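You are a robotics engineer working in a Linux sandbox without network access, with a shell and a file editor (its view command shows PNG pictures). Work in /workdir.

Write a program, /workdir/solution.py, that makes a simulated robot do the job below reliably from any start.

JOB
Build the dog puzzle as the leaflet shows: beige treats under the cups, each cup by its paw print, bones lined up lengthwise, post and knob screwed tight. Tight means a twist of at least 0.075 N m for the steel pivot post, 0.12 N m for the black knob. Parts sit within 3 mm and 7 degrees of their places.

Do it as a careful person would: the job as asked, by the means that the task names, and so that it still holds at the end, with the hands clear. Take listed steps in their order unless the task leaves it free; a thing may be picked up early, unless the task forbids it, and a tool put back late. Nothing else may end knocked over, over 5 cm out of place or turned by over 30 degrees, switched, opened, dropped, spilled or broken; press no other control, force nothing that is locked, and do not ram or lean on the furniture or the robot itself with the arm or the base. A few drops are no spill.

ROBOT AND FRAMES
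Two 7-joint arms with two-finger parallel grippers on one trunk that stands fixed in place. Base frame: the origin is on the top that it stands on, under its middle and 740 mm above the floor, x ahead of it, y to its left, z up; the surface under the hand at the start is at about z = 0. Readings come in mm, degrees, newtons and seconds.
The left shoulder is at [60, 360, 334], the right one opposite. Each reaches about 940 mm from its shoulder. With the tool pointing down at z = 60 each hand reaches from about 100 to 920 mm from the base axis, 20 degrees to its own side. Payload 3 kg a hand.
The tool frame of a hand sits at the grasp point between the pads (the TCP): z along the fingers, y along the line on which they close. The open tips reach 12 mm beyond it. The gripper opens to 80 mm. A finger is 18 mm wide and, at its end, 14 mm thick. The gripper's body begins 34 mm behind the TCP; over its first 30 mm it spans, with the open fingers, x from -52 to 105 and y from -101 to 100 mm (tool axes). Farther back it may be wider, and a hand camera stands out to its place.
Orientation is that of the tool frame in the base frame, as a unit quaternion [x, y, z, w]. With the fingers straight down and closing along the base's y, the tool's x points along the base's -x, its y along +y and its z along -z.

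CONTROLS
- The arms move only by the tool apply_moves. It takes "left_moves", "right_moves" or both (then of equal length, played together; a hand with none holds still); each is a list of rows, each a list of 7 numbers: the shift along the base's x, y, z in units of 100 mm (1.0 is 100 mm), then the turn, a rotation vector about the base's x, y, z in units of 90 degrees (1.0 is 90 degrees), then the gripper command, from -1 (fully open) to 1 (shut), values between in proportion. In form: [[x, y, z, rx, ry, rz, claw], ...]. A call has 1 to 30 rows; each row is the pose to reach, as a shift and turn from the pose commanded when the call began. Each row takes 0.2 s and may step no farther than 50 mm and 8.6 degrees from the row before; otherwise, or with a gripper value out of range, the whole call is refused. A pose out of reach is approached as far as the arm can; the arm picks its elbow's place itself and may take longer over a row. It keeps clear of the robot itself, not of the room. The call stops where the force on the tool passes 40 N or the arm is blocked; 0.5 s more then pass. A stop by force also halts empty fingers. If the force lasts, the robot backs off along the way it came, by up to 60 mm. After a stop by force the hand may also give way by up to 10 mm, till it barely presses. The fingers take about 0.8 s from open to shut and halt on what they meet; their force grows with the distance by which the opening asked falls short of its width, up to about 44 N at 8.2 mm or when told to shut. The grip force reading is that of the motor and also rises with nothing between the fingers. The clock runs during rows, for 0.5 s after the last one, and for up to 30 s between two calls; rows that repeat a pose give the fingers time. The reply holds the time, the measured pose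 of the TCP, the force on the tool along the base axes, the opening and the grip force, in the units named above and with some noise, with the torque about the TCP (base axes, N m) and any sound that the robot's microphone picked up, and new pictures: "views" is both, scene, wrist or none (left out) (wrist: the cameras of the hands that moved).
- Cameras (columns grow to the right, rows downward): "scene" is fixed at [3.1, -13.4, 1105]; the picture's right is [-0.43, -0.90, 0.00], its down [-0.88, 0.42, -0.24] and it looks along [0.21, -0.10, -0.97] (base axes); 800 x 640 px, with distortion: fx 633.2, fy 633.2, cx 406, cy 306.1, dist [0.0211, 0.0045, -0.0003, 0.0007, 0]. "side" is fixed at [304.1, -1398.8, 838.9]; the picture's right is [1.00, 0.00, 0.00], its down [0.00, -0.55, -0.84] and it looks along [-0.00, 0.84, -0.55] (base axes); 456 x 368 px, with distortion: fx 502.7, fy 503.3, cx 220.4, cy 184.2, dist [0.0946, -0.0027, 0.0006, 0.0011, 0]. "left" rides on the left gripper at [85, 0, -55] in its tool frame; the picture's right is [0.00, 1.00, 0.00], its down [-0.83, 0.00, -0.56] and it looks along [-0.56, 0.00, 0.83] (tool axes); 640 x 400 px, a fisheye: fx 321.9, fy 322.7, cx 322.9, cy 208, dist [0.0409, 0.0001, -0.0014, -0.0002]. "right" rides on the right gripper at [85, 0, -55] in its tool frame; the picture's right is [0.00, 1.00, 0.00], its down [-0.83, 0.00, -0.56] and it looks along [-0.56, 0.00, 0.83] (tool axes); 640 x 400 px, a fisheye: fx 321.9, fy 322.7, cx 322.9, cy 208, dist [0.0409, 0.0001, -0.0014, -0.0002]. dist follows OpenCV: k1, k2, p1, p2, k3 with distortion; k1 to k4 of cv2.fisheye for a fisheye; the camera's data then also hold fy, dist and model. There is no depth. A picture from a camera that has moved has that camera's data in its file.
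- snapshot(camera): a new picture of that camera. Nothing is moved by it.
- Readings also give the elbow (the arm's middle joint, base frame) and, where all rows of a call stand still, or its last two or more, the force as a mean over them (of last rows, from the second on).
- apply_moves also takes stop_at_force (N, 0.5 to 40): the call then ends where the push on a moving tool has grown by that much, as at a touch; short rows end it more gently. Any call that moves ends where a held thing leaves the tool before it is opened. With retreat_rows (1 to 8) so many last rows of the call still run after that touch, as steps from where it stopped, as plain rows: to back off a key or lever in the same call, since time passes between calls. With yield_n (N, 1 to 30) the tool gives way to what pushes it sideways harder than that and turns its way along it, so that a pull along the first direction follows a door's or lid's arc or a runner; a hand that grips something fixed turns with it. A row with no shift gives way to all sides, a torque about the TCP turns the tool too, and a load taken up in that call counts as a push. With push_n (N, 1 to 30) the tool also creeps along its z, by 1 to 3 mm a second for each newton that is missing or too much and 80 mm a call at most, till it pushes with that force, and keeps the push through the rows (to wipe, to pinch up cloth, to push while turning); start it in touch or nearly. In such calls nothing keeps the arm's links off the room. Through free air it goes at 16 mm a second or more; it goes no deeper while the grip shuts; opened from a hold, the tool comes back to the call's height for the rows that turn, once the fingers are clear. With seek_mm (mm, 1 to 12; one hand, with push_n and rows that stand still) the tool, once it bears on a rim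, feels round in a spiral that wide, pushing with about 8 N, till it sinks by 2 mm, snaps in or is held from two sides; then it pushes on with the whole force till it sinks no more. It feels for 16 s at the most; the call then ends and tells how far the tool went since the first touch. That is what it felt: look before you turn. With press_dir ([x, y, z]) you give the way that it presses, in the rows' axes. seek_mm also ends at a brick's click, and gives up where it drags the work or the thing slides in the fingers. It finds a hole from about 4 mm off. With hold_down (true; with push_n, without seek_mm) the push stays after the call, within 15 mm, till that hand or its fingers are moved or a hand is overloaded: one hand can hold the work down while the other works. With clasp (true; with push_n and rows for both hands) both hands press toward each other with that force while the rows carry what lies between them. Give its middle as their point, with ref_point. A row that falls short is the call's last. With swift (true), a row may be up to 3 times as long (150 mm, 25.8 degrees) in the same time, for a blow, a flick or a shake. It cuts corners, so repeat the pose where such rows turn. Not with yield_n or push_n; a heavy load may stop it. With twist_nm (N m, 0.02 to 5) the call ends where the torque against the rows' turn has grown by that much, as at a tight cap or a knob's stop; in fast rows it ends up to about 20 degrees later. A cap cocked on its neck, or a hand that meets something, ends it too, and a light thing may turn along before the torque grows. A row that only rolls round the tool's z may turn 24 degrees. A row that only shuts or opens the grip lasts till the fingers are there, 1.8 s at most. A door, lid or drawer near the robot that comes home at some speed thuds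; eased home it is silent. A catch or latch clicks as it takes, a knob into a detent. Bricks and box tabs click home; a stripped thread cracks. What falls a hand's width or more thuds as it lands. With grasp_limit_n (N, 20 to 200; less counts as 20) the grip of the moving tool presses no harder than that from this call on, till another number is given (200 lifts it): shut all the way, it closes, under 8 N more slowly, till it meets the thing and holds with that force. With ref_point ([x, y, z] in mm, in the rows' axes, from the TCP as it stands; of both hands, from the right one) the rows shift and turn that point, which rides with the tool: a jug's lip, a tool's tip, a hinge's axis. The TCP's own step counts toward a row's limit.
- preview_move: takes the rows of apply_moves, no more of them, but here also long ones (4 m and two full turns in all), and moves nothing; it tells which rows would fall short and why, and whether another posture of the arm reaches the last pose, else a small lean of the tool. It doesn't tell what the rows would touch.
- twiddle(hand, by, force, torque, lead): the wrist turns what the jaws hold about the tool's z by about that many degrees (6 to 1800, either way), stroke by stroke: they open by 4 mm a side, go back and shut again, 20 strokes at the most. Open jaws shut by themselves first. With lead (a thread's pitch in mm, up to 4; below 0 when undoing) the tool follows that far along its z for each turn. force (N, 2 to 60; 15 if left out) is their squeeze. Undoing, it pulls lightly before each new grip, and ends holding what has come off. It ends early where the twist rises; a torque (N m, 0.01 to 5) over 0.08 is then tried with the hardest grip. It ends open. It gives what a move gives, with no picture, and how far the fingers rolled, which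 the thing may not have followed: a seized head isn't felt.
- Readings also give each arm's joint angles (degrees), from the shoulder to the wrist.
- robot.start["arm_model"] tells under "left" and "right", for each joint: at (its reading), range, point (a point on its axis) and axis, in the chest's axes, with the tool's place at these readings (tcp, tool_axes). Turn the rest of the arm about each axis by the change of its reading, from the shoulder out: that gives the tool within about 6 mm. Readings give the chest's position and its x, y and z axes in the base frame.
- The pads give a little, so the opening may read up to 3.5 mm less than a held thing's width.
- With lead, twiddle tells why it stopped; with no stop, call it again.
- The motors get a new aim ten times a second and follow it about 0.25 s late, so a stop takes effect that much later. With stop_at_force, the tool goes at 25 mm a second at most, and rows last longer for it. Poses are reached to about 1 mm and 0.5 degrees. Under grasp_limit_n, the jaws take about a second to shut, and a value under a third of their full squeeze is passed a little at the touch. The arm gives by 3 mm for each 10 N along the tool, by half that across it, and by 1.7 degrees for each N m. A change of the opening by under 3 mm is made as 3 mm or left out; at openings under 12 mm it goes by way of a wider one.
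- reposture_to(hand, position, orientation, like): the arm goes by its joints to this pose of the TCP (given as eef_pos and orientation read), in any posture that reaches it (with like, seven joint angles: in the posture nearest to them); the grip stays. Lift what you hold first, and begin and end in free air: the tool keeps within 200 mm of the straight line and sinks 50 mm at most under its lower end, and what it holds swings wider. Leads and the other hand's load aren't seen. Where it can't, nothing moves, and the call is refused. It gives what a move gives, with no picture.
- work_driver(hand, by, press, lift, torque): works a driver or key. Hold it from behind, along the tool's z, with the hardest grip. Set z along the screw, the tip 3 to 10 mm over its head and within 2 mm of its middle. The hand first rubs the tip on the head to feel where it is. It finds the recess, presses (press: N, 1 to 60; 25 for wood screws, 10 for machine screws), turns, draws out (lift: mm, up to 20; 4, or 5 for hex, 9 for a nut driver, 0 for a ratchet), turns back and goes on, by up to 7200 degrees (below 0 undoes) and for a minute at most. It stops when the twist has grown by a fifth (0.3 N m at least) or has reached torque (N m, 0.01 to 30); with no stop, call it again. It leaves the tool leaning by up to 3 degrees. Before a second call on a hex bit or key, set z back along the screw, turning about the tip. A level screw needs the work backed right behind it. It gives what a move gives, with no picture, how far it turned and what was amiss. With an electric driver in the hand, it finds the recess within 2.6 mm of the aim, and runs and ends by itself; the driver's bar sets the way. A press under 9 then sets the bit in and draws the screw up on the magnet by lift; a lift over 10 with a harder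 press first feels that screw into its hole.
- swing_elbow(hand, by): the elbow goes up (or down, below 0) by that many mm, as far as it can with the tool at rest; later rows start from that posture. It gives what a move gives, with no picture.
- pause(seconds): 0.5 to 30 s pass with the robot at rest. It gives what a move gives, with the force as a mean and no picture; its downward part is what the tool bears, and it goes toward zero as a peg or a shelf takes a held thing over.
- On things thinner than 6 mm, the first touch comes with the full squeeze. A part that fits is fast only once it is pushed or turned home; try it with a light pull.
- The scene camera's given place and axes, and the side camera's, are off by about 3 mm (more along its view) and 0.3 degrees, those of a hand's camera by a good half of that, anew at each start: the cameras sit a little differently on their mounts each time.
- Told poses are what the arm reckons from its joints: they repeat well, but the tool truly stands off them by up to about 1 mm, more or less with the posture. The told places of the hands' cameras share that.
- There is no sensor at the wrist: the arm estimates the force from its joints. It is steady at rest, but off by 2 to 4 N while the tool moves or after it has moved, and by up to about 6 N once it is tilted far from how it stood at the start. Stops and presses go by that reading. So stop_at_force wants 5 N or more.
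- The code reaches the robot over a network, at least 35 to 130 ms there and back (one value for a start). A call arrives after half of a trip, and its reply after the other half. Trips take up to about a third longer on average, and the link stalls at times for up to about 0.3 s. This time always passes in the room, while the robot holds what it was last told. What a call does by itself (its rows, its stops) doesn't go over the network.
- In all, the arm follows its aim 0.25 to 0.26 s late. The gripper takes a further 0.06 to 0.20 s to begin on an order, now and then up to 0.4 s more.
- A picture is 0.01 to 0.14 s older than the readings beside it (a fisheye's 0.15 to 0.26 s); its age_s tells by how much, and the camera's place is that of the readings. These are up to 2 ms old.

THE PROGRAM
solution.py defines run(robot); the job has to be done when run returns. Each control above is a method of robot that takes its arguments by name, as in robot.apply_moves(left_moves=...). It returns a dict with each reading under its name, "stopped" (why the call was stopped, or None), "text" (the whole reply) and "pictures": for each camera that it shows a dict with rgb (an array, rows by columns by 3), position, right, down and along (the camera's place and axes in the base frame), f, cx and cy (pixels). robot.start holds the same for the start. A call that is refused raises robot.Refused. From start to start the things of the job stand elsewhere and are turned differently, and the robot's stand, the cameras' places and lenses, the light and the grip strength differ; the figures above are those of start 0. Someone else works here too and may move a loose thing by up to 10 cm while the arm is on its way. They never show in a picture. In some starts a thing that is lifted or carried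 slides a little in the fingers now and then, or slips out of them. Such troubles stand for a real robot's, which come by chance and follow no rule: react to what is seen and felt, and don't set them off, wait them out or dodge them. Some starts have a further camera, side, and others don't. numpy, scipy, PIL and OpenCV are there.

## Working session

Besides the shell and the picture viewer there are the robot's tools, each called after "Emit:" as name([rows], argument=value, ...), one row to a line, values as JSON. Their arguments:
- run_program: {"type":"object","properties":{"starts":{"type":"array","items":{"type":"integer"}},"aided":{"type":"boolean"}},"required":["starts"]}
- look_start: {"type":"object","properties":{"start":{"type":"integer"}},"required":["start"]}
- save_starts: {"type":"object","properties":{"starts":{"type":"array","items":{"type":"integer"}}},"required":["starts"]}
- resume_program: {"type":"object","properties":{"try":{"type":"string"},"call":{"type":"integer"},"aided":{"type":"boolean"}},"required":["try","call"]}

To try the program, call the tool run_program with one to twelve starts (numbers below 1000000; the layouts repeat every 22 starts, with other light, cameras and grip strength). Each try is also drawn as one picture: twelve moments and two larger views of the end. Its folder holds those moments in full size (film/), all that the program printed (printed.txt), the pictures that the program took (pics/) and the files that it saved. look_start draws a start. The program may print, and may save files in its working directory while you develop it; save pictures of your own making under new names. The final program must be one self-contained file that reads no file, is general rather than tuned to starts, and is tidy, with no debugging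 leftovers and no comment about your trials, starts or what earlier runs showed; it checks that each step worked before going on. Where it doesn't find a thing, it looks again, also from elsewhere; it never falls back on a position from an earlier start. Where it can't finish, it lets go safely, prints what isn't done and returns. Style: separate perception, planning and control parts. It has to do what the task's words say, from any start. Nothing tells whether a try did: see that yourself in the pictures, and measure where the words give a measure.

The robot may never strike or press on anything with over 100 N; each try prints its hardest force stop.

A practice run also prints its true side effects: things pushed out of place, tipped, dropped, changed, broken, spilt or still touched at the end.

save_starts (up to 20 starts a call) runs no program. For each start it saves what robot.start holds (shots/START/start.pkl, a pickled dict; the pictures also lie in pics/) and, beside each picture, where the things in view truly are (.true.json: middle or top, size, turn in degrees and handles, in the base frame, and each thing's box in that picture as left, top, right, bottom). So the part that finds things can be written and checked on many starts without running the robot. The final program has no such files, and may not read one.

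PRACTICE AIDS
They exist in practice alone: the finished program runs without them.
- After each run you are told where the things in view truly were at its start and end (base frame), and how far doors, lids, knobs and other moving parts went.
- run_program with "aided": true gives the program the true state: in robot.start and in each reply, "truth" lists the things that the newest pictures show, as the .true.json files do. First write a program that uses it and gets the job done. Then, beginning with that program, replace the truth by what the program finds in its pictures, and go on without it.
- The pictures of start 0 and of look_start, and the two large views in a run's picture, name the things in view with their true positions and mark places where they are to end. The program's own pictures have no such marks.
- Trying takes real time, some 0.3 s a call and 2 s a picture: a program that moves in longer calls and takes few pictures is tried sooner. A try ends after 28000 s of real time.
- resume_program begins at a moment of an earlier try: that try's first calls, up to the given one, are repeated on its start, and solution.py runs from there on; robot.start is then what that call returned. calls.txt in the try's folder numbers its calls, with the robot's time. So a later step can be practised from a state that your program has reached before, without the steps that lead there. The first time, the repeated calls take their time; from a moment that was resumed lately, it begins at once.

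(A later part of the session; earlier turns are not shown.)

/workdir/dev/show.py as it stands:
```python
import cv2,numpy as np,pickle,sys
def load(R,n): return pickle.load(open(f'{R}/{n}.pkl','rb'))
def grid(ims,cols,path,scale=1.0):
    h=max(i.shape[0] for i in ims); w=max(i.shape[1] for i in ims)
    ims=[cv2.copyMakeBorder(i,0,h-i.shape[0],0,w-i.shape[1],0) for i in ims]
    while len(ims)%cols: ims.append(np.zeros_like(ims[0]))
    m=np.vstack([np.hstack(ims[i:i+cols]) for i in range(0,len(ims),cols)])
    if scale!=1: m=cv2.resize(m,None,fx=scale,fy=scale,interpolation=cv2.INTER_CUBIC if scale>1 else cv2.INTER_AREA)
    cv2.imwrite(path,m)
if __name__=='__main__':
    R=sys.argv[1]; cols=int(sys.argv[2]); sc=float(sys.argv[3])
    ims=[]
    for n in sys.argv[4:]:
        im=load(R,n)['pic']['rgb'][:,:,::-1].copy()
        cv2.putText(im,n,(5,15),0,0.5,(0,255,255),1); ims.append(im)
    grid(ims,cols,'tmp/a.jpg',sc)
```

```bash
cd /workdir; cat src/b_see.py
```

```text
# =============================================================================
# Perception
# =============================================================================

TABLE_CHROMA = np.array([-0.13, -0.22])     # of the blue table in white light
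GREY_CHROMA = np.array([0.05, 0.06])        # of the white, grey and black parts
TABLE_AREA = np.array([(-40.0, -800.0), (740.0, 800.0)])
OPPONENT = np.array([[1 / 3, 1 / 3, 1 / 3], [0.707, -0.707, 0], [0.408, 0.408, -0.816]], np.float32).T
NO_MOUNT_ERROR = np.zeros(6)
FAR = 3000.0


def sample(image, pixels):
    """The image's values at these (column, row) places; 0 outside it."""
    flat = np.asarray(pixels, np.float32).reshape(-1, 2)
    rows = -(-len(flat) // 1024)
    grid = np.resize(flat, (max(rows, 1), 1024, 2))
    values = cv2.remap(image, grid, None, cv2.INTER_LINEAR)
    return values.reshape(-1, *image.shape[2:])[:len(flat)].reshape(*np.shape(pixels)[:-1], *image.shape[2:])


def within(values, limits, softness):
    """1 inside the limits, falling softly to 0 outside them."""
    return np.clip(np.minimum(values - limits[0], limits[1] - values) / softness + 0.5, 0, 1)


def vividness(level):
    """The share of its saturation that a colour with this pixel level keeps in a picture."""
    return np.maximum(1 - (level / 265) ** 2, 0.33)


class Colours:
    """A picture's hue and saturation, its brightness over that of the table near by, and how like the table each pixel is."""

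    def __init__(self, logs, cast, clear):
        vivid = vividness(np.exp(logs[..., 0]))
        chroma = (logs[..., 1:] - cast.astype(np.float32)) / vivid[..., None]
        self.hue = np.degrees(np.arctan2(chroma[..., 1], chroma[..., 0])) % 360
        self.saturation, self.off_grey = length(chroma), length(chroma - GREY_CHROMA)
        self.table = within(length(chroma - TABLE_CHROMA) * np.sqrt(vivid), (-1, 0.14), 0.06).astype(np.float32) * clear
        self.light = self.over_table(logs[..., 0] - np.log(vivid) / 2)
        warmth = self.over_table(logs[..., 2])
        self.bleached = within(vivid, (-1, 0.5), 0.15) * within(self.light, (0.05, 9), 0.1) * within(warmth, (0.035, 0.5), 0.03)

    def over_table(self, image):
        small = cv2.resize(np.dstack([self.table * image, self.table]), None, fx=0.25, fy=0.25, interpolation=cv2.INTER_AREA)
        sums = (cv2.GaussianBlur(small, (0, 0), 6) + 0.02 * cv2.GaussianBlur(small, (0, 0), 25)
                + 1e-4 * small.mean((0, 1)) + 1e-8 * np.float32([image.mean() - 0.3, 1]))
        return image - cv2.resize(sums[..., 0] / sums[..., 1], image.shape[::-1])

    def likeness(self, tint):
        """For each pixel, how well it agrees with a tint, from 0 to 1."""
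        like = within(self.saturation if tint.hue else self.off_grey, tint.saturation, 0.08) * within(self.light, tint.light, 0.25)
        like = like * within(self.hue, tint.hue, 8) if tint.hue else like
        return (np.maximum(like, self.bleached) * (1 - self.table) if tint.pale else like).astype(np.float32)


class View:
    """One picture: its lens, its colours, and how far each pixel sees before a known thing is in the way."""

    def __init__(self, picture, mount=NO_MOUNT_ERROR, cast=None):
        self.told = np.eye(4)
        self.told[:3, :3] = Rotation.from_matrix(
            np.array([picture["right"], picture["down"], picture["along"]]).T).as_matrix()
        self.told[:3, 3] = picture["position"]
        self.remount(mount)
        self.focal = np.array([picture["f"], picture.get("fy", picture["f"])])
        self.middle = np.array([picture["cx"], picture["cy"]])
        self.bend = np.asarray(picture.get("dist", np.zeros(5)), float)
        self.fisheye = picture.get("model") == "fisheye"
        rgb = np.asarray(picture["rgb"], np.float32)
        self.sharp = cv2.GaussianBlur(rgb, (0, 0), 0.7) @ OPPONENT
        self.logs = np.log(cv2.GaussianBlur(rgb, (0, 0), 1.0) + 6) @ OPPONENT
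        self.grain = np.median(self.contrast(self.sharp[::4, 2:], self.sharp[::4, :-2]))
        self.clear = np.zeros(rgb.shape[:2], np.float32)
        self.clear[3:-3, 3:-3] = FAR
        self.cast = cast
        self._colours = None

    def remount(self, mount):
        """Correct the camera's told place by a shift and a turn in its own axes."""
        self.mount = np.array(mount, float)
        self.pose = self.told @ frame(mount[:3], mount[3:])
        self.eye = origin(self.pose)

    def project(self, points):
        local = (points - self.eye) @ self.pose[:3, :3]
        radial = length(local[..., :2]) + 1e-9
        if self.fisheye:
            angle = np.arctan2(radial, local[..., 2])
            spread = angle * np.polyval([*self.bend[::-1], 1], angle ** 2)
        else:
            slope = radial / np.maximum(local[..., 2], 1)
            spread = slope * np.polyval([self.bend[1], self.bend[0], 1], np.minimum(slope ** 2, 2))
        return local[..., :2] * (spread / radial)[..., None] * self.focal + self.middle

    def scale(self, points):
        """Pixels to a millimetre at these points."""
        return self.focal[0] / length(points - self.eye)

    def screen(self, outline, distance):
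        mask = cv2.fillConvexPoly(np.zeros(self.clear.shape, np.uint8), cv2.convexHull(np.rint(outline).astype(np.int32)), 1)
        np.minimum(self.clear, distance, out=self.clear, where=mask > 0)

    def cover(self, points):
        """Rule out what lies behind the solid that these points span."""
        ahead = points[(points - self.eye) @ self.pose[:3, 2] > 1]
        if len(ahead) > 2:
            self.screen(self.project(ahead), length(ahead - self.eye).min() - 15)

    def cover_balls(self, middles, radii):
        for middle, radius in zip(middles, radii):
            if (middle - self.eye) @ self.pose[:3, 2] > radius:
                self.screen(circle(1.1 * radius * self.scale(middle) + 2, 16, self.project(middle)),
                            length(middle - self.eye) - radius)

    def without(self, solids):
        """This view with what lies behind these solids ruled out."""
        view = copy.copy(self)
        view.clear = self.clear.copy()
        for points in solids:
            view.cover(points)
        return view

    def shows(self, points):
        return sample(self.clear, np.rint(self.project(points))) > length(points - self.eye)

    @staticmethod
    def contrast(one, other):
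        level = (one[..., 0] + other[..., 0]) / 2
        return length((one - other) * (1, 1.3, 1.3)) / ((level + 20) * vividness(level))

    def find_cast(self):
        """The camera's colour cast, told from the table in the shade, which fills most of a view from high up."""
        spots = lifted(lattice(np.arange(150, 500, 8), np.arange(-400, 400, 8)), 0)
        logs = sample(self.logs, self.project(spots[self.shows(spots)]))
        logs = logs[logs[:, 0] < np.percentile(logs[:, 0], 70)]
        casts = logs[:, 1:] - TABLE_CHROMA * vividness(np.exp(logs[:, :1]))
        return np.median(casts[casts[:, 1] < np.percentile(casts[:, 1], 70)], 0)

    @property
    def colours(self):
        if self._colours is None:
            self._colours = Colours(self.logs, self.cast, self.clear == FAR)
        return self._colours

    def plan(self, image, area, z, cell):
        """The image laid out on a level plane (x down the rows), and where that plane is in sight."""
        xs, ys = (np.arange(low, high, cell) for low, high in area.T)
        points = lifted(lattice(xs, ys), z).reshape(len(xs), len(ys), 3)
        seen = self.shows(points)
        return sample(image.astype(np.float32), self.project(points)) * seen, seen

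    def find_edges(self, lines, reach):
        """Look across each line element for the nearest strong edge: its pixel, normal, offset and strength."""
        pixels = self.project(lines[:, :3])
        normals = unit(self.project(lines[:, :3] + 0.1 * lines[:, 3:]) - pixels)[:, ::-1] * (1, -1)
        span = np.ceil(np.clip(reach * np.median(self.scale(lines[:, :3])), 2, 24))
        steps = np.arange(-span - 1.5, span + 1.6, 0.5)
        strip = sample(self.sharp, pixels[:, None] + steps[:, None] * normals[:, None])
        slope, steps = self.contrast(strip[:, 4:], strip[:, :-4]), steps[2:-2]
        peaks = (slope[:, 1:-1] >= slope[:, :-2]) & (slope[:, 1:-1] >= slope[:, 2:])
        merit = slope[:, 1:-1] * peaks * np.exp(-0.5 * (steps[1:-1] / span) ** 2)
        best = merit.argmax(1) + 1
        before, peak, after = (slope[np.arange(len(lines)), best + k] for k in (-1, 0, 1))
        offsets = steps[best] + np.clip(0.25 * (before - after) / np.minimum(before - 2 * peak + after, -1e-9), -1, 1)
        return pixels + offsets[:, None] * normals, normals, offsets, merit.max(1) / max(self.grain, 0.012)

    def visible_edges(self, shape, pose):
        """The edges of a shape that this view can show, in the shape's own axes, and their share of all."""
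        lines = shape.edges(carry(inverse(pose), self.eye))
        shown = self.shows(carry(pose, lines[:, :3]))
        return lines[shown], shown.mean()


@dataclass
class Fit:
    pose: np.ndarray
    support: float      # the share of the edges in view that the picture bears out
    shown: float        # the share of the edges that is in view


def align(views, shape, guess, slack, reaches=(3, 2, 1, 1), mount_slack=NO_MOUNT_ERROR):
    """Move a shape till its edges lie on those in the pictures.

    The slack says how far off the guess may be, along and about the shape's own
    axes.  With a mount slack, the views' common mounting error is solved for too.
    """
    sigma = np.r_[slack, mount_slack].astype(float)
    loose = np.flatnonzero(sigma)
    state, mounts = np.zeros(12), [view.mount for view in views]

    def settle(values):
        if np.any(mount_slack):
            for view, mount in zip(views, mounts):
                view.remount(mount + values[6:])
        return guess @ frame(values[:3], values[3:6])

    def misses(values):
        pose = settle(values)
        return np.concatenate([((view.project(carry(pose, points)) - found) * normals).sum(1)
                               for view, points, found, normals in matches])

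    for reach in reaches:
        pose, matches, trust = settle(state), [], []
        for view in views:
            lines, _ = view.visible_edges(shape, pose)
            if len(lines) > 5:
                found, normals, _, strength = view.find_edges(placed_lines(pose, lines), reach)
                matches.append((view, lines[:, :3], found, normals))
                trust.append(np.clip((strength - 1.5) / 6, 0, 1))
        if not matches:
            return Fit(guess, 0.0, 0.0)
        for _ in range(4):
            miss = misses(state)
            slopes = np.stack([(misses(state + 0.01 * np.eye(12)[k]) - miss) / 0.01 for k in loose], 1)
            weights = np.concatenate(trust) / (1 + (miss / max(0.6, 0.3 * reach)) ** 2)
            normal = slopes.T @ (slopes * weights[:, None]) + np.diag(sigma[loose] ** -2)
            state[loose] -= np.linalg.solve(normal, slopes.T @ (weights * miss) + state[loose] / sigma[loose] ** 2)
    return check_fit(views, shape, settle(state))


def check_fit(views, shape, pose):
    """How well the pictures bear out a shape at this pose."""
    agreeing, shares = [np.zeros(0)], []
    for view in views:
        lines, share = view.visible_edges(shape, pose)
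        shares.append(share)
        if len(lines) > 5:
            lines = placed_lines(pose, lines)
            _, _, offsets, strength = view.find_edges(lines, 1)
            agreeing.append((strength > 3) & (abs(offsets) < np.maximum(1.0, 0.6 * view.scale(lines[:, :3]))))
    agreeing = np.concatenate(agreeing)
    return Fit(pose, agreeing.sum() / max(len(agreeing), 12), float(np.mean(shares)))


def spot(view, like, kind, area, foot, most):
    """Poses in the area at which a patch of the kind's colour has the kind's outline, the best first."""
    shape = kind.shape
    cell = 1.5 if shape.radius < 40 else 3.0
    area = area + np.array([[-1], [1]]) * (shape.radius + 10)
    like, seen = view.plan(like, area, foot + shape.level, cell)
    stride = int(np.ceil(shape.radius / 12 / cell))
    seeds = np.argwhere(cv2.GaussianBlur(like, (0, 0), 8 / cell)[::stride, ::stride] > 0.15) * stride * cell + area[0]
    layers = np.dstack([like, seen.astype(np.float32)])

    def merits(guesses):
        turn = np.exp(1j * np.radians(guesses[:, 2:]))
        means = []
        for points in (shape.face, shape.halo):
            spots = turn * (points @ (1, 1j)) + ((guesses[:, :2] - area[0]) @ (1, 1j))[:, None]
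            means.append(sample(layers, np.stack([spots.imag, spots.real], -1) / cell).mean(1).T)
        (face, face_seen), (halo, halo_seen) = means
        return face / np.maximum(face_seen, 0.75) - (halo + 0.3 * (1 - halo_seen))

    if not len(seeds):
        return []
    yaws = np.arange(0, shape.period, 10) if shape.period else [0]
    guesses = np.vstack([lifted(seeds, yaw) for yaw in yaws])
    scores = np.concatenate([merits(chunk) for chunk in np.array_split(guesses, 1 + len(guesses) // 2000)])
    nudges = lattice((-1, 0, 1), (-1, 0, 1), (-1, 0, 1) if shape.period else (0,))
    found = []
    while len(found) < most and scores.max() > 0.2:
        best = guesses[scores.argmax()]
        for step in (3, 3, 2, 1, 1):
            nearby = best + step * nudges
            best = nearby[merits(nearby).argmax()]
        found.append(Part(kind, upright((best[0], best[1], foot), best[2]), merits(best[None])[0]))
        scores[scores.argmax()] = 0
        scores[length(guesses[:, :2] - best[:2]) < 1.5 * shape.radius] = 0
    return found


def match_silhouette(view, like, shape, pose, reach):
    """Slide a convex part over its support till its silhouette covers the like pixels best.  Returns the merit and the pose."""
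    rings = view.project(carry(pose, shape.rings))
    middle = carry(pose, shape.height / 2 * UP)
    rim, span = (int(np.clip(size * view.scale(middle), 2, 50)) for size in (5, reach))
    corner = np.floor(rings.min((0, 1))).astype(int) - rim - 2
    size = np.minimum(np.ptp(rings, axis=(0, 1)).astype(int), 400) + 2 * rim + 6
    face = np.zeros(size[::-1], np.uint8)
    for piece in zip(rings, rings[1:]):
        cv2.fillConvexPoly(face, cv2.convexHull(np.rint(8 * (np.vstack(piece) - corner)).astype(np.int32)), 1, shift=3)
    halo = (cv2.distanceTransform(1 - face, cv2.DIST_L2, 3) <= rim + 1) - cv2.dilate(face, np.ones((3, 3)))
    pixels = lattice(*(np.arange(-span, count + span) for count in size[::-1]))[:, ::-1] + corner
    seen = sample(view.clear, pixels) > length(middle - view.eye)
    layers = [layer.reshape(size[::-1] + 2 * span).astype(np.float32) for layer in (sample(like, pixels) * seen, seen)]
    (inside, inside_seen), (outside, outside_seen) = (
        [cv2.matchTemplate(layer, (mask / mask.sum()).astype(np.float32), cv2.TM_CCORR) for layer in layers] for mask in (face, halo))
    _, merit, _, best = cv2.minMaxLoc(inside / np.maximum(inside_seen, 0.75) - outside - 0.3 * (1 - outside_seen))
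    slopes = view.project(middle + np.eye(3)[:2]) - view.project(middle)
    return merit, shifted(pose, (*np.linalg.solve(slopes.T, np.subtract(best, span)), 0))


def hollow(view, part):
    """Whether the middle of a round part's top is clearly darker than the ring round it."""
    middle, ring = (sample(view.logs, view.project(carry(part.pose, lifted(circle(radius), part.kind.shape.height))))
                    for radius in (2.5, 8.7))
    return ring[:, 0].mean() - middle[:, 0].mean() > 0.3


def refine(view, like, part):
    """A rough sighting, bettered by the part's silhouette and then by its edges, and scored by both."""
    kind, shape = part.kind, part.kind.shape
    slack = (5, 5, 2, 0.3, 0.3, 5) if kind is BOARD else (5, 5, 0, 0, 0, 5 if shape.period else 0)
    guesses = [(part.score, part.pose @ upright((0, 0, 0), turn)) for turn in range(0, 360 if shape.period == 360 else 1, 15)]
    for reach in (45, 15) if kind is BOARD else (10,) if shape.radius < 40 else ():
        guesses = sorted((match_silhouette(view, like, shape, pose, reach) for _, pose in guesses), key=lambda guess: -guess[0])
    fits = [(merit, align([view], shape, pose, slack, (12, 8, 5, 3, 1) if kind is BOARD else (3, 2, 1))) for merit, pose in guesses[:8]]
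    merit, fit = max(fits, key=lambda pair: pair[0] * pair[1].support)
    return Part(kind, upright((*origin(fit.pose)[:2], part.pose[2, 3]), yaw_of(fit.pose)), merit * fit.support)


def sight(view, kind, area=TABLE_AREA, foot=0.0):
    """The parts of a kind in this view, found by their colour and borne out by their edges."""
    like = view.colours.likeness(kind.tint)
    parts = [refine(view, like, part) for part in spot(view, like, kind, area, foot, kind.count + (4 if kind.shape.radius < 20 else 1))]
    parts = [part for part in parts if part.score > 0.25
             and (kind.shape.period or kind in CUPS or hollow(view, part) == bool(kind.shape.bore))]
    return sorted(parts, key=lambda part: -part.score)


def recognise(view, part):
    """A part that its edges alone show to be still about where it was, in a list, which is empty if they don't."""
    fit = align([view], part.kind.shape, part.pose, (4, 4, 0, 0, 0, 4 if part.kind.shape.period else 0), (4, 2, 1))
    return [Part(part.kind, fit.pose, 0.55 * fit.support)] if fit.support > 0.75 and fit.shown > 0.7 else []


def around(pose, reach):
    return origin(pose)[:2] + np.array([[-reach], [reach]])


def overlap(part, other):
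    """Whether two sightings claim the same place."""
    return any(a.kind.shape.depth(carry(inverse(a.pose), origin(b.pose))[None])[0] > -5
               for a, b in ((part, other), (other, part)))


def measure_held(view, kind, tool, hold):
    """Where a part is between the fingers.  It may have slid down since it was taken, or swung about the pads."""
    shape = kind.shape
    slack = (0.6, 0.3, 2.5, 0.3, 1.0, 0.5 if shape.period else 0)
    fit = align([view], shape, tool @ hold, slack)
    guesses = [tool @ hold @ frame(-slide * UP) for slide in np.arange(5, min(shape.height - kind.tip_height, 27), 5)]
    guesses += [tool @ frame(turn=(0, swing, 0)) @ hold for swing in (-13, -6, 6, 13)]
    others = [align([view], shape, guess, np.multiply(slack, 1.5)) for guess in guesses if fit.support < 0.68]
    return max([fit, *others], key=lambda other: other.support + 0.12 * (other is fit))


def measure_base(view, shape, pose):
    """Where the board, or a bone on it, is now.  It may have been pushed or turned a little."""
    slack = (3, 3, 1, 0.2, 0.2, 1.5)
    fit = align([view], shape, pose, slack, (5, 3, 2, 1, 1))
    guesses = [upright((0, 0, 0), turn) for turn in (-14, -6, 6, 14)] + [frame(shift) for shift in lifted(circle(8, 6), 0)]
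    others = [align([view], shape, pose @ guess, slack, (5, 3, 2, 1, 1)) for guess in guesses if fit.support < 0.65]
    return max([fit, *others], key=lambda other: other.support + 0.08 * (other is fit))


def calibrate(views, board):
    """Solve for a hand camera's mounting error from views of the board at several turns of the wrist."""
    slack, mount_slack = (5, 5, 0.3, 0.3, 0.3, 3), (2, 2, 3, 0.3, 0.3, 0.3)
    pose = align(views, BARE_BOARD, board, slack, (8, 5, 3), mount_slack).pose
    pose = max((pose, pose @ upright((0, 0, 0), 180)), key=lambda pose: check_fit(views, PRINTED_BOARD, pose).support)
    return align(views, PRINTED_BOARD, pose, slack, (2, 1, 1), mount_slack)


def read_paws(views, board):
    """The cups in the order of the wells, as the colours of the paw prints beside the wells tell."""
    gaps = np.zeros((len(PAWS), len(CUPS)))
    for view, (k, paw) in itertools.product(views, enumerate(PAWS)):
        pad = carry(board, lifted(circle(2.5, 8, paw + PAW_PAD), BOARD_TOP))
        if view.shows(pad).all():
            hue = np.median(sample(view.colours.hue, view.project(pad)))
            gaps[k] += [abs(wrapped(hue - np.mean(cup.tint.hue))) for cup in CUPS]
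    order = min(itertools.permutations(range(len(CUPS))), key=lambda order: gaps[range(len(PAWS)), order].sum())
    return [CUPS[k] for k in order]


def find_surroundings(views, board):
    """The table's extent, and points on the leaflet, which leans back from where the table is lost from sight."""
    cell, area = 5.0, np.array([(150.0, -1000.0), (900.0, 1000.0)])
    xs, ys = (np.arange(low, high, cell) for low, high in area.T)
    table, seen = np.max([view.plan(view.colours.table, area, 0, cell) for view in views], 0)
    bare = cv2.morphologyEx((table > 0.5).astype(np.uint8), cv2.MORPH_OPEN, np.ones((4, 4)))
    far_edge = xs[bare.sum(1) * cell > 200].max(initial=700)
    bare[(seen == 0) & (xs > 450)[:, None]] = 1
    corners = (carry(board, lifted(BARE_BOARD.outline, 0))[:, :2] - area[0]) / cell
    cv2.fillConvexPoly(bare, np.rint(corners[:, ::-1]).astype(np.int32), 1)
    bare = cv2.morphologyEx(bare, cv2.MORPH_CLOSE, np.ones((21, 21))) > 0
    across = np.flatnonzero(bare[xs < 450].mean(0) > 0.5)
    bare[xs < 450] = True
    foot = np.array([(xs[np.argmin(bare[:, k])] - cell, ys[k]) for k in across[3:-3:2] if not bare[xs < 680, k].all()])
    lean = np.tan(np.radians(28))
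    leaflet = [lifted(foot.reshape(-1, 2) + (z * lean, 0), z) for z in np.arange(0, 275, 15)]
    return np.array([(-FAR, ys[across[0]]), (far_edge, ys[across[-1]])]), np.vstack(leaflet)


class World:
    """What is known of the table: the board, the loose parts, the fitted parts and the things round them."""

    def __init__(self, board, table, leaflet):
        self.board = Part(BOARD, board)
        self.table, self.leaflet = table, leaflet
        self.loose, self.fitted = [], []
        self.strays = set()     # the kinds that have been dropped or lost: they may lie toppled, or on the board
        self.post_in_block = True

    def move(self, part, pose):
        """Note where a part of the puzzle is now.  The board takes the fitted parts along; the others can only turn."""
        if part is self.board:
            change = upright((*origin(pose)[:2], 0), yaw_of(pose)) @ inverse(part.pose)
            for other in (part, *self.fitted):
                other.pose = change @ other.pose
        else:
            part.pose = upright(origin(part.pose), yaw_of(pose))

    def standing_posts(self):
        return [Part(POST, raised(part.pose, POST_IN_BLOCK))
                for part in self.loose if part.kind is BLOCK and self.post_in_block]

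    def parts(self):
        return [self.board, *self.fitted, *self.loose, *self.standing_posts()]

    def built(self, kind):
        return next(part for part in (self.board, *self.fitted) if part.kind is kind)

    def best(self, kind):
        """The most convincing loose parts of a kind, as many as there can be."""
        if kind is POST:
            return [Part(POST, raised(block.pose, POST_IN_BLOCK)) for block in self.best(BLOCK)]
        left = kind.count - sum(part.kind is kind for part in self.fitted)
        return sorted((part for part in self.loose if kind in (part.kind, part.kind.standing)), key=lambda part: -part.score)[:left]

    def forget(self, part):
        self.loose = [other for other in self.loose if other is not part]

    def miss(self, kind):
        self.strays |= {kind} & set(LOOSE_KINDS)

    def take(self, part):
        self.forget(part)
        self.post_in_block &= part.kind is not POST

    def put_back(self, part):
        if part.kind is POST:
            self.post_in_block = True
        else:
            self.loose.append(part)

    @staticmethod
    def doubt(parts):
        """Let new sightings outweigh these."""
        for part in parts:
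            part.score /= 2

    def look_for(self, view, expected):
        """The part that a close view shows for an expected one, or None."""
        self.doubt(part for part in self.loose if apart(part.pose, expected.pose) < 1)
        self.observe(view, around(expected.pose, 130))
        self.loose = [part for part in self.loose if part.score > 0.05]
        return min(self.best(expected.kind.standing or expected.kind), key=lambda part: apart(part.pose, expected.pose), default=None)

    def sightings(self, view, area):
        """All that looks like a loose part in an area, the most convincing first.  On the board, a part is less likely."""
        view = view.without([self.leaflet, *(part.skin for part in self.fitted)])
        toppled = [lying for kind in self.strays for lying in TOPPLED.get(kind, [])]
        parts = [replace(part, score=0.7 * part.score) for kind in (*self.strays, *toppled) if kind.tint not in (WOOD, BEIGE.tint)
                 for part in sight(view, kind, area, BOARD_TOP) if overlap(part, self.board)]
        view = view.without([self.board.skin])
        parts += [part for kind in (*LOOSE_KINDS, *toppled) for part in sight(view, kind, area)]
        return sorted(parts, key=lambda part: -part.score)

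    def observe(self, view, area=TABLE_AREA):
        """Bring the loose parts in an area up to date with a view."""
        table, seen, past = view.colours.table, [], view
        for part in self.sightings(view, area):
            behind_leaflet = length(self.leaflet[:, :2] - origin(part.pose)[:2]).min(initial=FAR) < 12
            if past.shows(part.skin).mean() > 0.3 and not behind_leaflet and not any(overlap(part, other) for other in seen):
                seen.append(part)
                past = past.without([part.skin])
        view = view.without([self.leaflet, self.board.skin, *(part.skin for part in self.fitted)])
        for old in list(self.loose):
            if within(origin(old.pose)[:2], area, 1).all() and not any(overlap(old, new) for new in seen):
                seen += recognise(view, old)
            face = carry(old.pose, lifted(old.kind.shape.face, old.kind.shape.level))
            rivals = [new for new in seen if overlap(old, new)]
            gone = view.shows(face).mean() > 0.7 and sample(table, view.project(face)).mean() > 0.6
            if gone or any(new.score > (0.6 if new.kind is old.kind else 0.9) * old.score for new in rivals):
                self.forget(old)
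            else:
                seen = [new for new in seen if new not in rivals]
        self.loose += seen
```

```bash
cd /workdir; cat tmp/q.py; cat mk.sh final.sh
```

```text
import sys; sys.path.insert(0,'dev')
from replay import *
def again(view, part):
    like=view.colours.likeness(part.kind.tint); shape=part.kind.shape
    merit,pose=match_silhouette(view,like,shape,part.pose,4)
    fit=align([view],shape,pose,(3,3,0,0,0,5),(3,2,1))
    return merit,fit.support,apart(fit.pose,part.pose)
def study(R,kind,true,lo,hi):
    T=Try(R); ims=[]
    for n,c in sorted(T.files):
        if lo<=n<=hi and c in('left','right'):
            v=T.view(n,c)
            if v.shows(true.skin).mean()<0.2: continue
            ss=sorted((p for k in (kind,*TOPPLED[kind]) for p in sight(v,k,around(true.pose,40))),key=lambda p:-p.score)
            m,s,d=again(v,true)
            print(n,'true %.2f*%.2f=%.2f d%.1f'%(m,s,m*s,d),[(getattr(p.kind.shape,'tilt',0),round(float(apart(p.pose,true.pose))),round(wrapped(yaw_of(p.pose)-yaw_of(true.pose))),round(float(p.score),2)) for p in ss[:3]])
            ims.append(crop(v,true.skin,190,marks=[edges_of(v,true.kind.shape,true.pose)[::3]]))
    return ims
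ims=study('071_start8',KNOB,Part(TOPPLED[KNOB][0],upright((397.4,-17.3,0),-120)),340,379)
ims+=study('068_start5',CUPS[0],Part(TOPPLED[CUPS[0]][0],upright((398.1,90,0),-82)),80,112)
grid(ims,8,'tmp/v.png')
#!/bin/sh
# ./mk.sh [TRY STEP [LAST_STEP]]  (resume from a checkpoint)
cd /workdir && cat src/a_parts.py src/b_see.py src/c_kin.py src/d_plan.py src/e_control.py src/f_job.py > tmp/core.py && cat tmp/core.py dev/harness.py > solution.py
if [ -n "$1" ]; then echo "RESUME = ('$1', $2, ${3:-99})" >> solution.py; grep "STEP $2 " runs/$1/log.txt; else echo "RESUME = None" >> solution.py; fi
python3 -c "import solution" && wc -l tmp/core.py
#!/bin/sh
# builds the tidy solution.py: the sources without their note(...) lines, and no harness
cd /workdir && cat src/a_parts.py src/b_see.py src/c_kin.py src/d_plan.py src/e_control.py src/f_job.py | grep -v '^ *note(' > solution.py
python3 dev/lint.py solution.py && wc -l solution.py && md5sum solution.py
```

```bash
cd /workdir; cat src/a_parts.py
```

```text
"""Build the dog puzzle of the leaflet with a two-armed robot.

The file has five parts: geometry and the catalogue of parts, perception,
planning, control, and the job itself.  Lengths are in mm, angles in degrees,
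and a pose is a 4 x 4 matrix in the robot's base frame.
"""
import contextlib
import copy
import itertools
from dataclasses import dataclass, replace

import cv2
import numpy as np
from scipy.spatial.transform import Rotation

# =============================================================================
# Geometry and the catalogue of parts
# =============================================================================

UP = np.array([0.0, 0.0, 1.0])


def frame(place=(0, 0, 0), turn=(0, 0, 0)):
    """The pose with this origin and this rotation vector."""
    pose = np.eye(4)
    pose[:3, :3] = Rotation.from_rotvec(np.asarray(turn, float), degrees=True).as_matrix()
    pose[:3, 3] = place
    return pose


def upright(place, yaw=0.0):
    return frame(place, (0, 0, yaw))


def shifted(pose, by):
    """The pose moved along the base's axes."""
    return frame(by) @ pose


def carry(pose, points):
    """Points given in the axes of a pose, in the axes that the pose is given in."""
    return np.asarray(points, float) @ pose[:3, :3].T + pose[:3, 3]


def raised(pose, by):
    return shifted(pose, by * UP)


def inverse(pose):
    return np.linalg.inv(pose)


def origin(pose):
    return pose[..., :3, 3]


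def yaw_of(pose):
    return np.degrees(np.arctan2(pose[1, 0], pose[0, 0]))


def motion(pose, other):
    """The shift and the rotation vector, in the base's axes, that lead from one pose to the other."""
    return origin(other) - origin(pose), Rotation.from_matrix(other[:3, :3] @ pose[:3, :3].T).as_rotvec(degrees=True)


def between(pose, other, share):
    shift, turn = motion(pose, other)
    return frame(origin(pose) + share * shift, share * turn) @ frame(-origin(pose)) @ pose


def stepped(start, poses, step, turn):
    """The way from the start through the poses, in steps of at most this many mm and degrees."""
    way = []
    for pose in poses:
        shift, twist = motion(start, pose)
        count = int(np.ceil(max(length(shift) / step, length(twist) / turn, 0.1)))
        way += [between(start, pose, (k + 1) / count) for k in range(count)]
        start = pose
    return way


def wrapped(angle, period=360.0):
    return (angle + period / 2) % period - period / 2


def length(vectors):
    return np.linalg.norm(vectors, axis=-1)


def unit(vectors):
    return vectors / (length(vectors)[..., None] + 1e-12)


def apart(pose, other):
    """The level distance between two poses."""
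    return length(origin(pose)[..., :2] - origin(other)[..., :2])


def lattice(*axes):
    """All combinations of the values on these axes, one to a row."""
    return np.stack(np.meshgrid(*axes, indexing="ij"), -1).reshape(-1, len(axes)).astype(float)


def oval(middle, half_x, half_y, count):
    angle = np.linspace(0, 2 * np.pi, count, endpoint=False)
    return np.add(middle, np.stack([half_x * np.cos(angle), half_y * np.sin(angle)], 1))


def circle(radius, count=32, middle=(0, 0)):
    return oval(middle, radius, radius, count)


def evened(loop, spacing):
    """A closed outline, evenly sampled."""
    loop = np.vstack([loop, loop[:1]])
    run = np.r_[0, np.cumsum(length(np.diff(loop, axis=0)))]
    at = np.linspace(0, run[-1], int(run[-1] / spacing), endpoint=False)
    return np.stack([np.interp(at, run, loop[:, 0]), np.interp(at, run, loop[:, 1])], 1)


def mirrored(quarter):
    """The closed outline of which this is the quarter from +x round to +y."""
    half = np.vstack([quarter, np.multiply(quarter, (-1, 1))[::-1]])
    return np.vstack([half, -half])


def lifted(loop, z):
    return np.c_[loop, np.full(len(loop), float(z))]


def traced(loop, z):
    """The points of a level loop, with its direction at each of them."""
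    return np.c_[lifted(loop, z), lifted(unit(np.roll(loop, -1, 0) - np.roll(loop, 1, 0)), 0)]


def placed_lines(pose, lines):
    return np.c_[carry(pose, lines[:, :3]), lines[:, 3:] @ pose[:3, :3].T]


class Shape:
    """A solid that stands on its origin.  It knows its outline from above and its visible edges."""

    def __init__(self, outline, height, holes, period):
        self.outline, self.height, self.period = outline, height, period
        self.radius = length(outline).max()
        self.box = np.array([(*outline.min(0), 0), (*outline.max(0), height)])
        step = max(3.0, self.radius / 9)
        axis = np.arange(-np.ceil(self.radius / step), np.ceil(self.radius / step) + 1) * step
        cells = lattice(axis, axis)
        depth = self.depth(cells)
        for middle, radius in holes:
            depth = np.minimum(depth, length(cells - middle) - radius)
        outward = traced(outline, 0)[:, [4, 3]] * (1, -1)
        self.face = cells[depth > 1]
        self.halo = np.vstack([outline + gap * outward for gap in (4, 7)])[::1 + len(outline) // 50]

    def depth(self, points):
        """How far inside the outline these points lie; below 0 outside."""
        loop = self.outline.astype(np.float32)
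        return np.array([cv2.pointPolygonTest(loop, (float(x), float(y)), True) for x, y in points[:, :2]])


class Turned(Shape):
    """A solid of revolution: (radius, z) from its foot up, the bore in its top and the socket in its foot."""

    def __init__(self, profile, bore=0.0, socket=0.0):
        self.profile = np.array(profile, float)
        radii, heights = self.profile.T
        super().__init__(circle(radii.max()), heights[-1], [((0, 0), bore)] if bore else [], 0)
        self.bore, self.socket, self.level = bore, socket, heights[radii == radii.max()].mean()
        self.rims = np.vstack([traced(circle(r, 40), z) for r, z in self.profile]
                              + [traced(circle(r, 24), z) for r, z in ((bore, self.height), (socket, 0)) if r])
        levels = np.union1d(heights, np.arange(0, self.height, 8.0))
        self.skin = np.vstack([lifted(circle(self.radius_at(z), 16), z) for z in levels])
        self.rings = np.array([lifted(circle(r, 24), z) for r, z in self.profile])

    def radius_at(self, z):
        return np.interp(z, self.profile[:, 1], self.profile[:, 0], left=0, right=0)

    def edges(self, eye):
        """Points and directions of the rims and flanks that show from this place."""
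        lines = [self.rims]
        bearing, distance = np.arctan2(eye[1], eye[0]), length(eye[:2]) + 1e-6
        for (r0, z0), (r1, z1) in zip(self.profile[:-1], self.profile[1:]):
            graze = (r0 + (r1 - r0) / (z1 - z0) * (eye[2] - z0)) / distance
            if abs(graze) < 1:
                count = max(2, int((z1 - z0) / 3))
                share = (np.arange(count)[:, None] + 0.5) / count
                for angle in (bearing - np.arccos(graze), bearing + np.arccos(graze)):
                    low, high = (np.array([r * np.cos(angle), r * np.sin(angle), z]) for r, z in ((r0, z0), (r1, z1)))
                    lines.append(np.c_[low + share * (high - low), np.tile(unit(high - low), (count, 1))])
        lines = np.vstack(lines)
        sight = lines[:, None, :3] + unit(eye - lines[:, :3])[:, None] * np.arange(0.5, 50, 0.8)[:, None]
        return lines[~(length(sight[..., :2]) < self.radius_at(sight[..., 2]) - 0.15).any(1)]


class Toppled(Shape):
    """A solid of revolution that has tipped over toward -x, and how far up its axis the fingers take it."""

    def __init__(self, solid, tilt, held_at):
        tipped = frame(turn=(0, -tilt, 0))
        low, high = (extreme(carry(tipped, solid.skin), 0) for extreme in (np.min, np.max))
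        self.solid, self.tilt, self.held_at = solid, tilt, held_at
        self.inner = shifted(tipped, (-(low[0] + high[0]) / 2, 0, -low[2]))
        self.skin, self.rings = carry(self.inner, solid.skin), carry(self.inner, solid.rings)
        self.level, self.handle, self.bore = (high[2] - low[2]) / 2, carry(self.inner, held_at * UP)[0], solid.socket
        outline = evened(cv2.convexHull(np.float32(self.skin[:, :2]))[:, 0], 3.0)
        super().__init__(outline, high[2] - low[2], [], 360 if tilt < 180 else 0)

    def edges(self, eye):
        return placed_lines(self.inner, self.solid.edges(carry(inverse(self.inner), eye)))


class Slab(Shape):
    """A flat part: a quarter of its outline, its thickness, and the holes and prints on its top."""

    def __init__(self, quarter, height, holes=(), prints=(), period=180):
        super().__init__(evened(mirrored(quarter), max(3.0, np.max(quarter) / 24)), height, holes, period)
        self.level = height
        self.foot = traced(self.outline, 0)
        self.rings = np.array([lifted(self.outline, z) for z in (0, height)])
        loops = [self.outline, *(circle(radius, 32, middle) for middle, radius in holes), *prints]
        self.top = np.vstack([traced(loop, height) for loop in loops])
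        cells = lattice(*(np.arange(-size // 10, size // 10 + 1) * 10 for size in self.outline.max(0)))
        self.skin = np.vstack([lifted(self.outline[::2], z) for z in (0, height / 2)]
                              + [lifted(self.outline, height), lifted(cells[self.depth(cells) > 3], height)])

    def edges(self, eye):
        outward = self.foot[:, [4, 3]] * (1, -1)
        facing = (unit(eye - self.foot[:, :3])[:, :2] * outward).sum(1) > 0.2
        return np.vstack([self.top, self.foot[facing][::3]])


@dataclass(frozen=True)
class Tint:
    """The ranges of a surface's hue, saturation and brightness; the last is counted from the table's."""
    hue: tuple                  # None for a shade of grey
    saturation: tuple
    light: tuple = (-3, 3)
    pale: bool = False          # whether sunlight bleaches it to white


@dataclass(frozen=True, eq=False)
class Kind:
    """A sort of part: its looks, how many there are, and how it is held."""
    name: str
    shape: Shape
    tint: Tint
    count: int = 1
    grip_width: float = 0.0     # between the pads
    tip_height: float = 0.0     # of the finger tips over the part's foot
    grip_force: float = 200.0
    standing: "Kind" = None     # what a toppled part is when it has been stood up

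    def toppled(self, tilt, held_at):
        return replace(self, shape=Toppled(self.shape, tilt, held_at), tip_height=2.0, standing=self)


BOARD_TOP = 30.0
WELLS = lattice((-122, 122), (-42, 42))
PAWS = lattice((-78, 78), (-58, 58))
PAW_PAD = np.array([0, -5.2])
PAW_TOES = ((-10.2, 2.2), (-3.8, 7.5), (3.8, 7.5), (10.2, 2.2))
PAW_PRINTS = ([oval(paw + PAW_PAD, 6.9, 5.7, 16) for paw in PAWS]
              + [oval(paw + toe, 2.6, 3.6, 8) for paw in PAWS for toe in PAW_TOES])
POCKETS = np.array([(-51.0, 0.0), (51.0, 0.0)])

BOARD_QUARTER = [(162, 0), *(circle(14, 24, (148, 68))[:7]), (0, 82)]
BOARD_HOLES = [((0, 0), 4.0), *((well, 25.5) for well in WELLS)]
BONE_QUARTER = [(72.5, 0), (75, 12), (75.5, 19), (74, 23), (70, 26), (62, 28.5), (52, 29), (20, 17), (0, 17)]
BONE_BORE = ((0, 0), 6.5)
LOBE, LOBE_WIDTH = 57.0, 55.0       # where a bone is widest
WALL_WIDTHS = {0: 11.0, 42: 19.0, -42: 19.0, 90: 16.0, -90: 16.0}       # of a pocket's wall, by the bearing from its middle
WALL_INSIDE, WALL_TIP_HEIGHT = 13.2, 9.0

BARE_BOARD = Slab(BOARD_QUARTER, BOARD_TOP, BOARD_HOLES)
PRINTED_BOARD = Slab(BOARD_QUARTER, BOARD_TOP, BOARD_HOLES, PAW_PRINTS)
TREAT = Turned([(10.9, 0), (12.4, 1.7), (12.4, 12.3), (10.2, 14.5)])
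CUP = Turned([(25, 0), (25, 15.8), (22, 24.2), (11, 31.7), (11, 48), (8, 51.3)])
TREAT_BONE = Slab(BONE_QUARTER, 20, [BONE_BORE, *((pocket, 16.0) for pocket in POCKETS)])

WOOD = Tint((57, 77), (0.15, 0.8), (-0.7, 3), True)
BOARD = Kind("board", BARE_BOARD, WOOD)
BLOCK = Kind("post's block", Slab([(25, 0), (25, 25), (0, 25)], 34.5, period=90), WOOD)
POST = Kind("post", Turned([(4, 0), (4, 11.9), (6, 13.6), (6, 98.2), (4, 99.8), (4, 108.3)]), WOOD, 1, 12, 67)
BEIGE = Kind("beige treat", TREAT, Tint((62, 83), (0.25, 0.9), (-0.45, 3), True), 4, 25, 4, 20)
BROWN = Kind("brown treat", TREAT, Tint((34, 57), (0.25, 0.75), (-1.9, 0.4)), 4, 25, 4, 20)
CUPS = (Kind("red cup", CUP, Tint((23, 41), (0.64, 2.5)), 1, 22, 33),
        Kind("yellow cup", CUP, Tint((73, 90), (0.64, 2.5)), 1, 22, 33),
        Kind("green cup", CUP, Tint((120, 160), (0.28, 1.5)), 1, 22, 33),
        Kind("blue cup", CUP, Tint((232, 256), (0.52, 2.0)), 1, 22, 33))
SPACER = Kind("spacer", Turned([(16, 0), (16, 14)], 6.3, 6.3), Tint(None, (-1, 0.18), (-0.6, 3), True), 1, 32, 3)
COLLAR = Kind("collar", Turned([(12, 0), (12, 14)], 6.3, 6.3), Tint((62, 92), (0.33, 1.6), (-2.2, 2)), 1, 24, 3)
KNOB = Kind("knob", Turned([(16.6, 0), (16.6, 21.3), (11.7, 29)], 0, 4.5), Tint(None, (-1, 0.2), (-2.5, 0.1)), 1, 33, 4)
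ORANGE = Kind("orange bone", TREAT_BONE, Tint((50, 78), (0.5, 1.6), (-0.7, 3), True), 1, 34, 5)
TEAL = Kind("teal bone", TREAT_BONE, Tint((195, 220), (0.2, 1.5), (-0.7, 3)), 1, 34, 8)
WHITE = Kind("white bone", Slab(BONE_QUARTER, 14, [BONE_BORE]), Tint(None, (-1, 0.25), (0.3, 3), True), 1, 34, 3)
LOOSE_KINDS = (ORANGE, TEAL, WHITE, BLOCK, *CUPS, BEIGE, BROWN, SPACER, COLLAR, KNOB)
TOPPLED = {**{cup: [cup.toppled(115, 41)] for cup in CUPS},
           **{kind: [kind.toppled(90, 7)] for kind in (BEIGE, BROWN, SPACER, COLLAR)},
           KNOB: [KNOB.toppled(tilt, 12) for tilt in (90, 127, 180)]}

POST_IN_BLOCK = 6.2     # the height of its lower end
POST_TOP = 126.5        # when it is screwed in
THREAD_PITCH = 1.25


@dataclass(eq=False)
class Part:
    """One part, where it was last seen, and how convincingly."""
    kind: Kind
    pose: np.ndarray
    score: float = 1.0

    @property
    def skin(self):
        return carry(self.pose, self.kind.shape.skin)
```

```bash
cd /workdir; python3 tmp/q.py; cat dev/replay.py | head -80
```

```text
340 true 0.83*0.83=0.68 d0.1 [(90, 0, 0, 0.67), (127, 2, -176, 0.44), (0, 6, 120, 0.3)]
342 true 0.76*0.83=0.63 d0.6 [(90, 8, 178, 0.42), (127, 6, -174, 0.41), (0, 9, 120, 0.32)]
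345 true 0.92*0.70=0.65 d0.4 [(90, 0, -4, 0.61), (127, 1, -1, 0.44), (0, 3, 120, 0.31)]
348 true 0.75*0.79=0.59 d0.7 [(127, 6, -176, 0.41), (90, 8, 179, 0.39), (0, 9, 120, 0.33)]
353 true 0.94*0.66=0.62 d1.0 [(90, 1, 0, 0.61), (127, 2, -11, 0.39), (0, 2, 120, 0.31)]
355 true 0.78*0.83=0.65 d0.5 [(90, 8, 177, 0.4), (0, 9, 120, 0.36), (127, 6, -172, 0.35)]
357 true 0.96*0.63=0.61 d0.9 [(90, 1, -5, 0.64), (127, 2, -6, 0.44), (0, 2, 120, 0.35)]
359 true 0.77*0.86=0.66 d0.7 [(0, 9, 120, 0.38), (90, 8, 179, 0.36)]
363 true 0.86*0.58=0.50 d0.3 [(90, 0, 0, 0.51), (127, 3, 93, 0.41), (0, 2, 120, 0.36)]
365 true 0.70*0.78=0.55 d0.4 [(127, 6, -176, 0.42), (90, 8, 179, 0.36), (0, 9, 120, 0.27)]
368 true 0.86*0.75=0.65 d0.6 [(90, 1, -2, 0.62), (127, 1, 0, 0.44), (0, 3, 120, 0.34)]
371 true 0.90*0.81=0.73 d0.7 [(90, 1, -2, 0.74), (127, 1, -4, 0.41), (0, 1, 120, 0.29)]
373 true 0.72*0.81=0.59 d0.6 [(127, 6, 172, 0.4), (90, 7, 170, 0.34), (0, 9, 120, 0.34)]
376 true 0.91*0.66=0.60 d0.6 [(90, 1, -1, 0.66), (127, 1, 0, 0.55), (0, 3, 120, 0.34)]
379 true 0.75*0.81=0.61 d0.6 [(90, 1, -1, 0.52), (127, 6, -176, 0.38), (0, 9, 120, 0.34)]
80 true 0.00*0.00=0.00 d6.0 []
85 true 0.39*0.31=0.12 d3.3 [(115, 12, -19, 0.77)]
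87 true 0.58*0.44=0.25 d5.1 [(115, 11, -20, 0.67), (0, 15, 82, 0.29)]
89 true 0.42*0.27=0.11 d4.2 [(115, 12, -20, 0.79)]
91 true 0.30*0.37=0.11 d7.2 [(115, 8, -61, 0.55)]
94 true -0.13*0.09=-0.01 d5.4 []
96 true 0.00*0.00=0.00 d6.4 []
101 true 0.92*0.73=0.67 d0.9 [(115, 1, 0, 0.66)]
103 true 0.90*0.78=0.71 d0.0 [(115, 0, 0, 0.7), (0, 6, 82, 0.28)]
107 true 0.85*0.81=0.69 d0.7 [(115, 16, -170, 0.35), (115, 4, 0, 0.32)]
112 true 0.87*0.71=0.62 d1.5 [(115, 9, 43, 0.49), (115, 3, 9, 0.28)]
"""Offline access to a try: rec(R)[n] = (name, kwargs, reply) of call n; view(R,n,side) builds a View."""
import sys,glob,pickle,os,re; sys.path.insert(0,'/workdir/dev'); sys.path.insert(0,'/workdir')
import numpy as np, cv2
src=open('/workdir/tmp/core.py').read()
def note(*a): print(*[np.round(v,2) if isinstance(v,(np.ndarray,float)) else v for v in a])
exec(src)
from show import grid
np.set_printoptions(precision=2,suppress=True,linewidth=190)
class Try:
    def __init__(s,R):
        s.R=glob.glob(f'/workdir/runs/{R}*')[0]; s.rec=pickle.load(open(s.R+'/rec.pkl','rb')); s.log=open(s.R+'/log.txt').read().split('\n')
        s.files={}; cnt={}
        fs={c:sorted(glob.glob(f'{s.R}/pics/*_{c}.png'),key=lambda f:int(os.path.basename(f).split('_')[0])) for c in('left','right','scene','side')}
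        for n,(name,kw,rep) in enumerate(s.rec):
            if isinstance(rep,dict):
                for c in rep.get('pictures',{}):
                    k=cnt.get(c,0); cnt[c]=k+1
                    if k<len(fs[c]): s.files[n,c]=fs[c][k]
        s.mount={}; s.cast={}
        for l in s.log:
            m=re.search(r'calib (\w+) \[([^\]]*)\]',l)
            if m: s.mount[m[1]]=np.array(m[2].split(),float)
    def reply(s,n):
        rep=dict(s.rec[n][2]); rep['pictures']={c:dict(p,rgb=cv2.imread(s.files[n,c])[:,:,::-1].copy()) for c,p in rep.get('pictures',{}).items()}
        return rep
    def robot(s):
        class Rb: start=s.rec[0][2]; Refused=KeyError
        return Rb
    def body(s,n):
        b=Body(s.robot()); b.readings=s.reply(n)
        for a in b.arms: a.aim=a.pose; a.mount=s.mount.get(a.side,NO_MOUNT_ERROR)
        return b
    def arm(s,n,side=None):
        b=s.body(n); side=side or [c for c in b.readings['pictures'] if c in('left','right')][0]
        a=b.arms[side=='right']
        if side not in s.cast and s.rec[1][0]=='skipped': s.cast[side]=pickle.load(open(s.R+'/check.pkl','rb'))[0]['arms'][side=='right']['cast']
        if side not in s.cast:
            k=min(k for k,c in s.files if c==side and k>0); a0=s.body(k).arms[side=='right']; s.cast[side]=a0.last_view().cast
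        a.cast=s.cast[side]; return a
    def view(s,n,side=None):
        a=s.arm(n,side); v=a.last_view(); v.rgb=a.body.readings['pictures'][a.side]['rgb']; return v
    def truth(s,n,name=''):
        return [t for t in s.rec[n][2].get('truth',[]) if name in t['name']]
    def calls(s,pat): return [int(l.split()[0][1:]) for l in s.log if re.search(pat,l) and l.startswith('#')]
def crop(v,pts,size=400,m=12,marks=None,mask=False):
    uv=v.project(pts); uv=np.clip(uv,0,(639,399))
    lo=np.maximum(uv.min(0).astype(int)-m,0); hi=uv.max(0).astype(int)+m
    S=size/max(hi-lo); rgb=v.rgb.astype(np.float32)
    if mask: rgb=rgb*(0.6+0.4*(v.clear==FAR)[...,None])
    im=cv2.resize(rgb[lo[1]:hi[1],lo[0]:hi[0],::-1],None,fx=S,fy=S,interpolation=cv2.INTER_CUBIC)
    im=np.clip(im*min(3,235/np.percentile(im,99.5)),0,255).astype(np.uint8)
    for k,mk in enumerate(marks or []):
        for p in (v.project(mk)-lo+.5)*S-.5: cv2.circle(im,(int(round(p[0])),int(round(p[1]))),1,[(255,0,255),(0,255,0),(255,255,0)][k],-1)
    return im
def edges_of(v,shape,pose): return carry(pose,v.visible_edges(shape,pose)[0][:,:3])
def full(v,mask=True): return (v.rgb[:,:,::-1]*((0.55+0.45*(v.clear==FAR)[...,None]) if mask else 1)).astype(np.uint8)
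```

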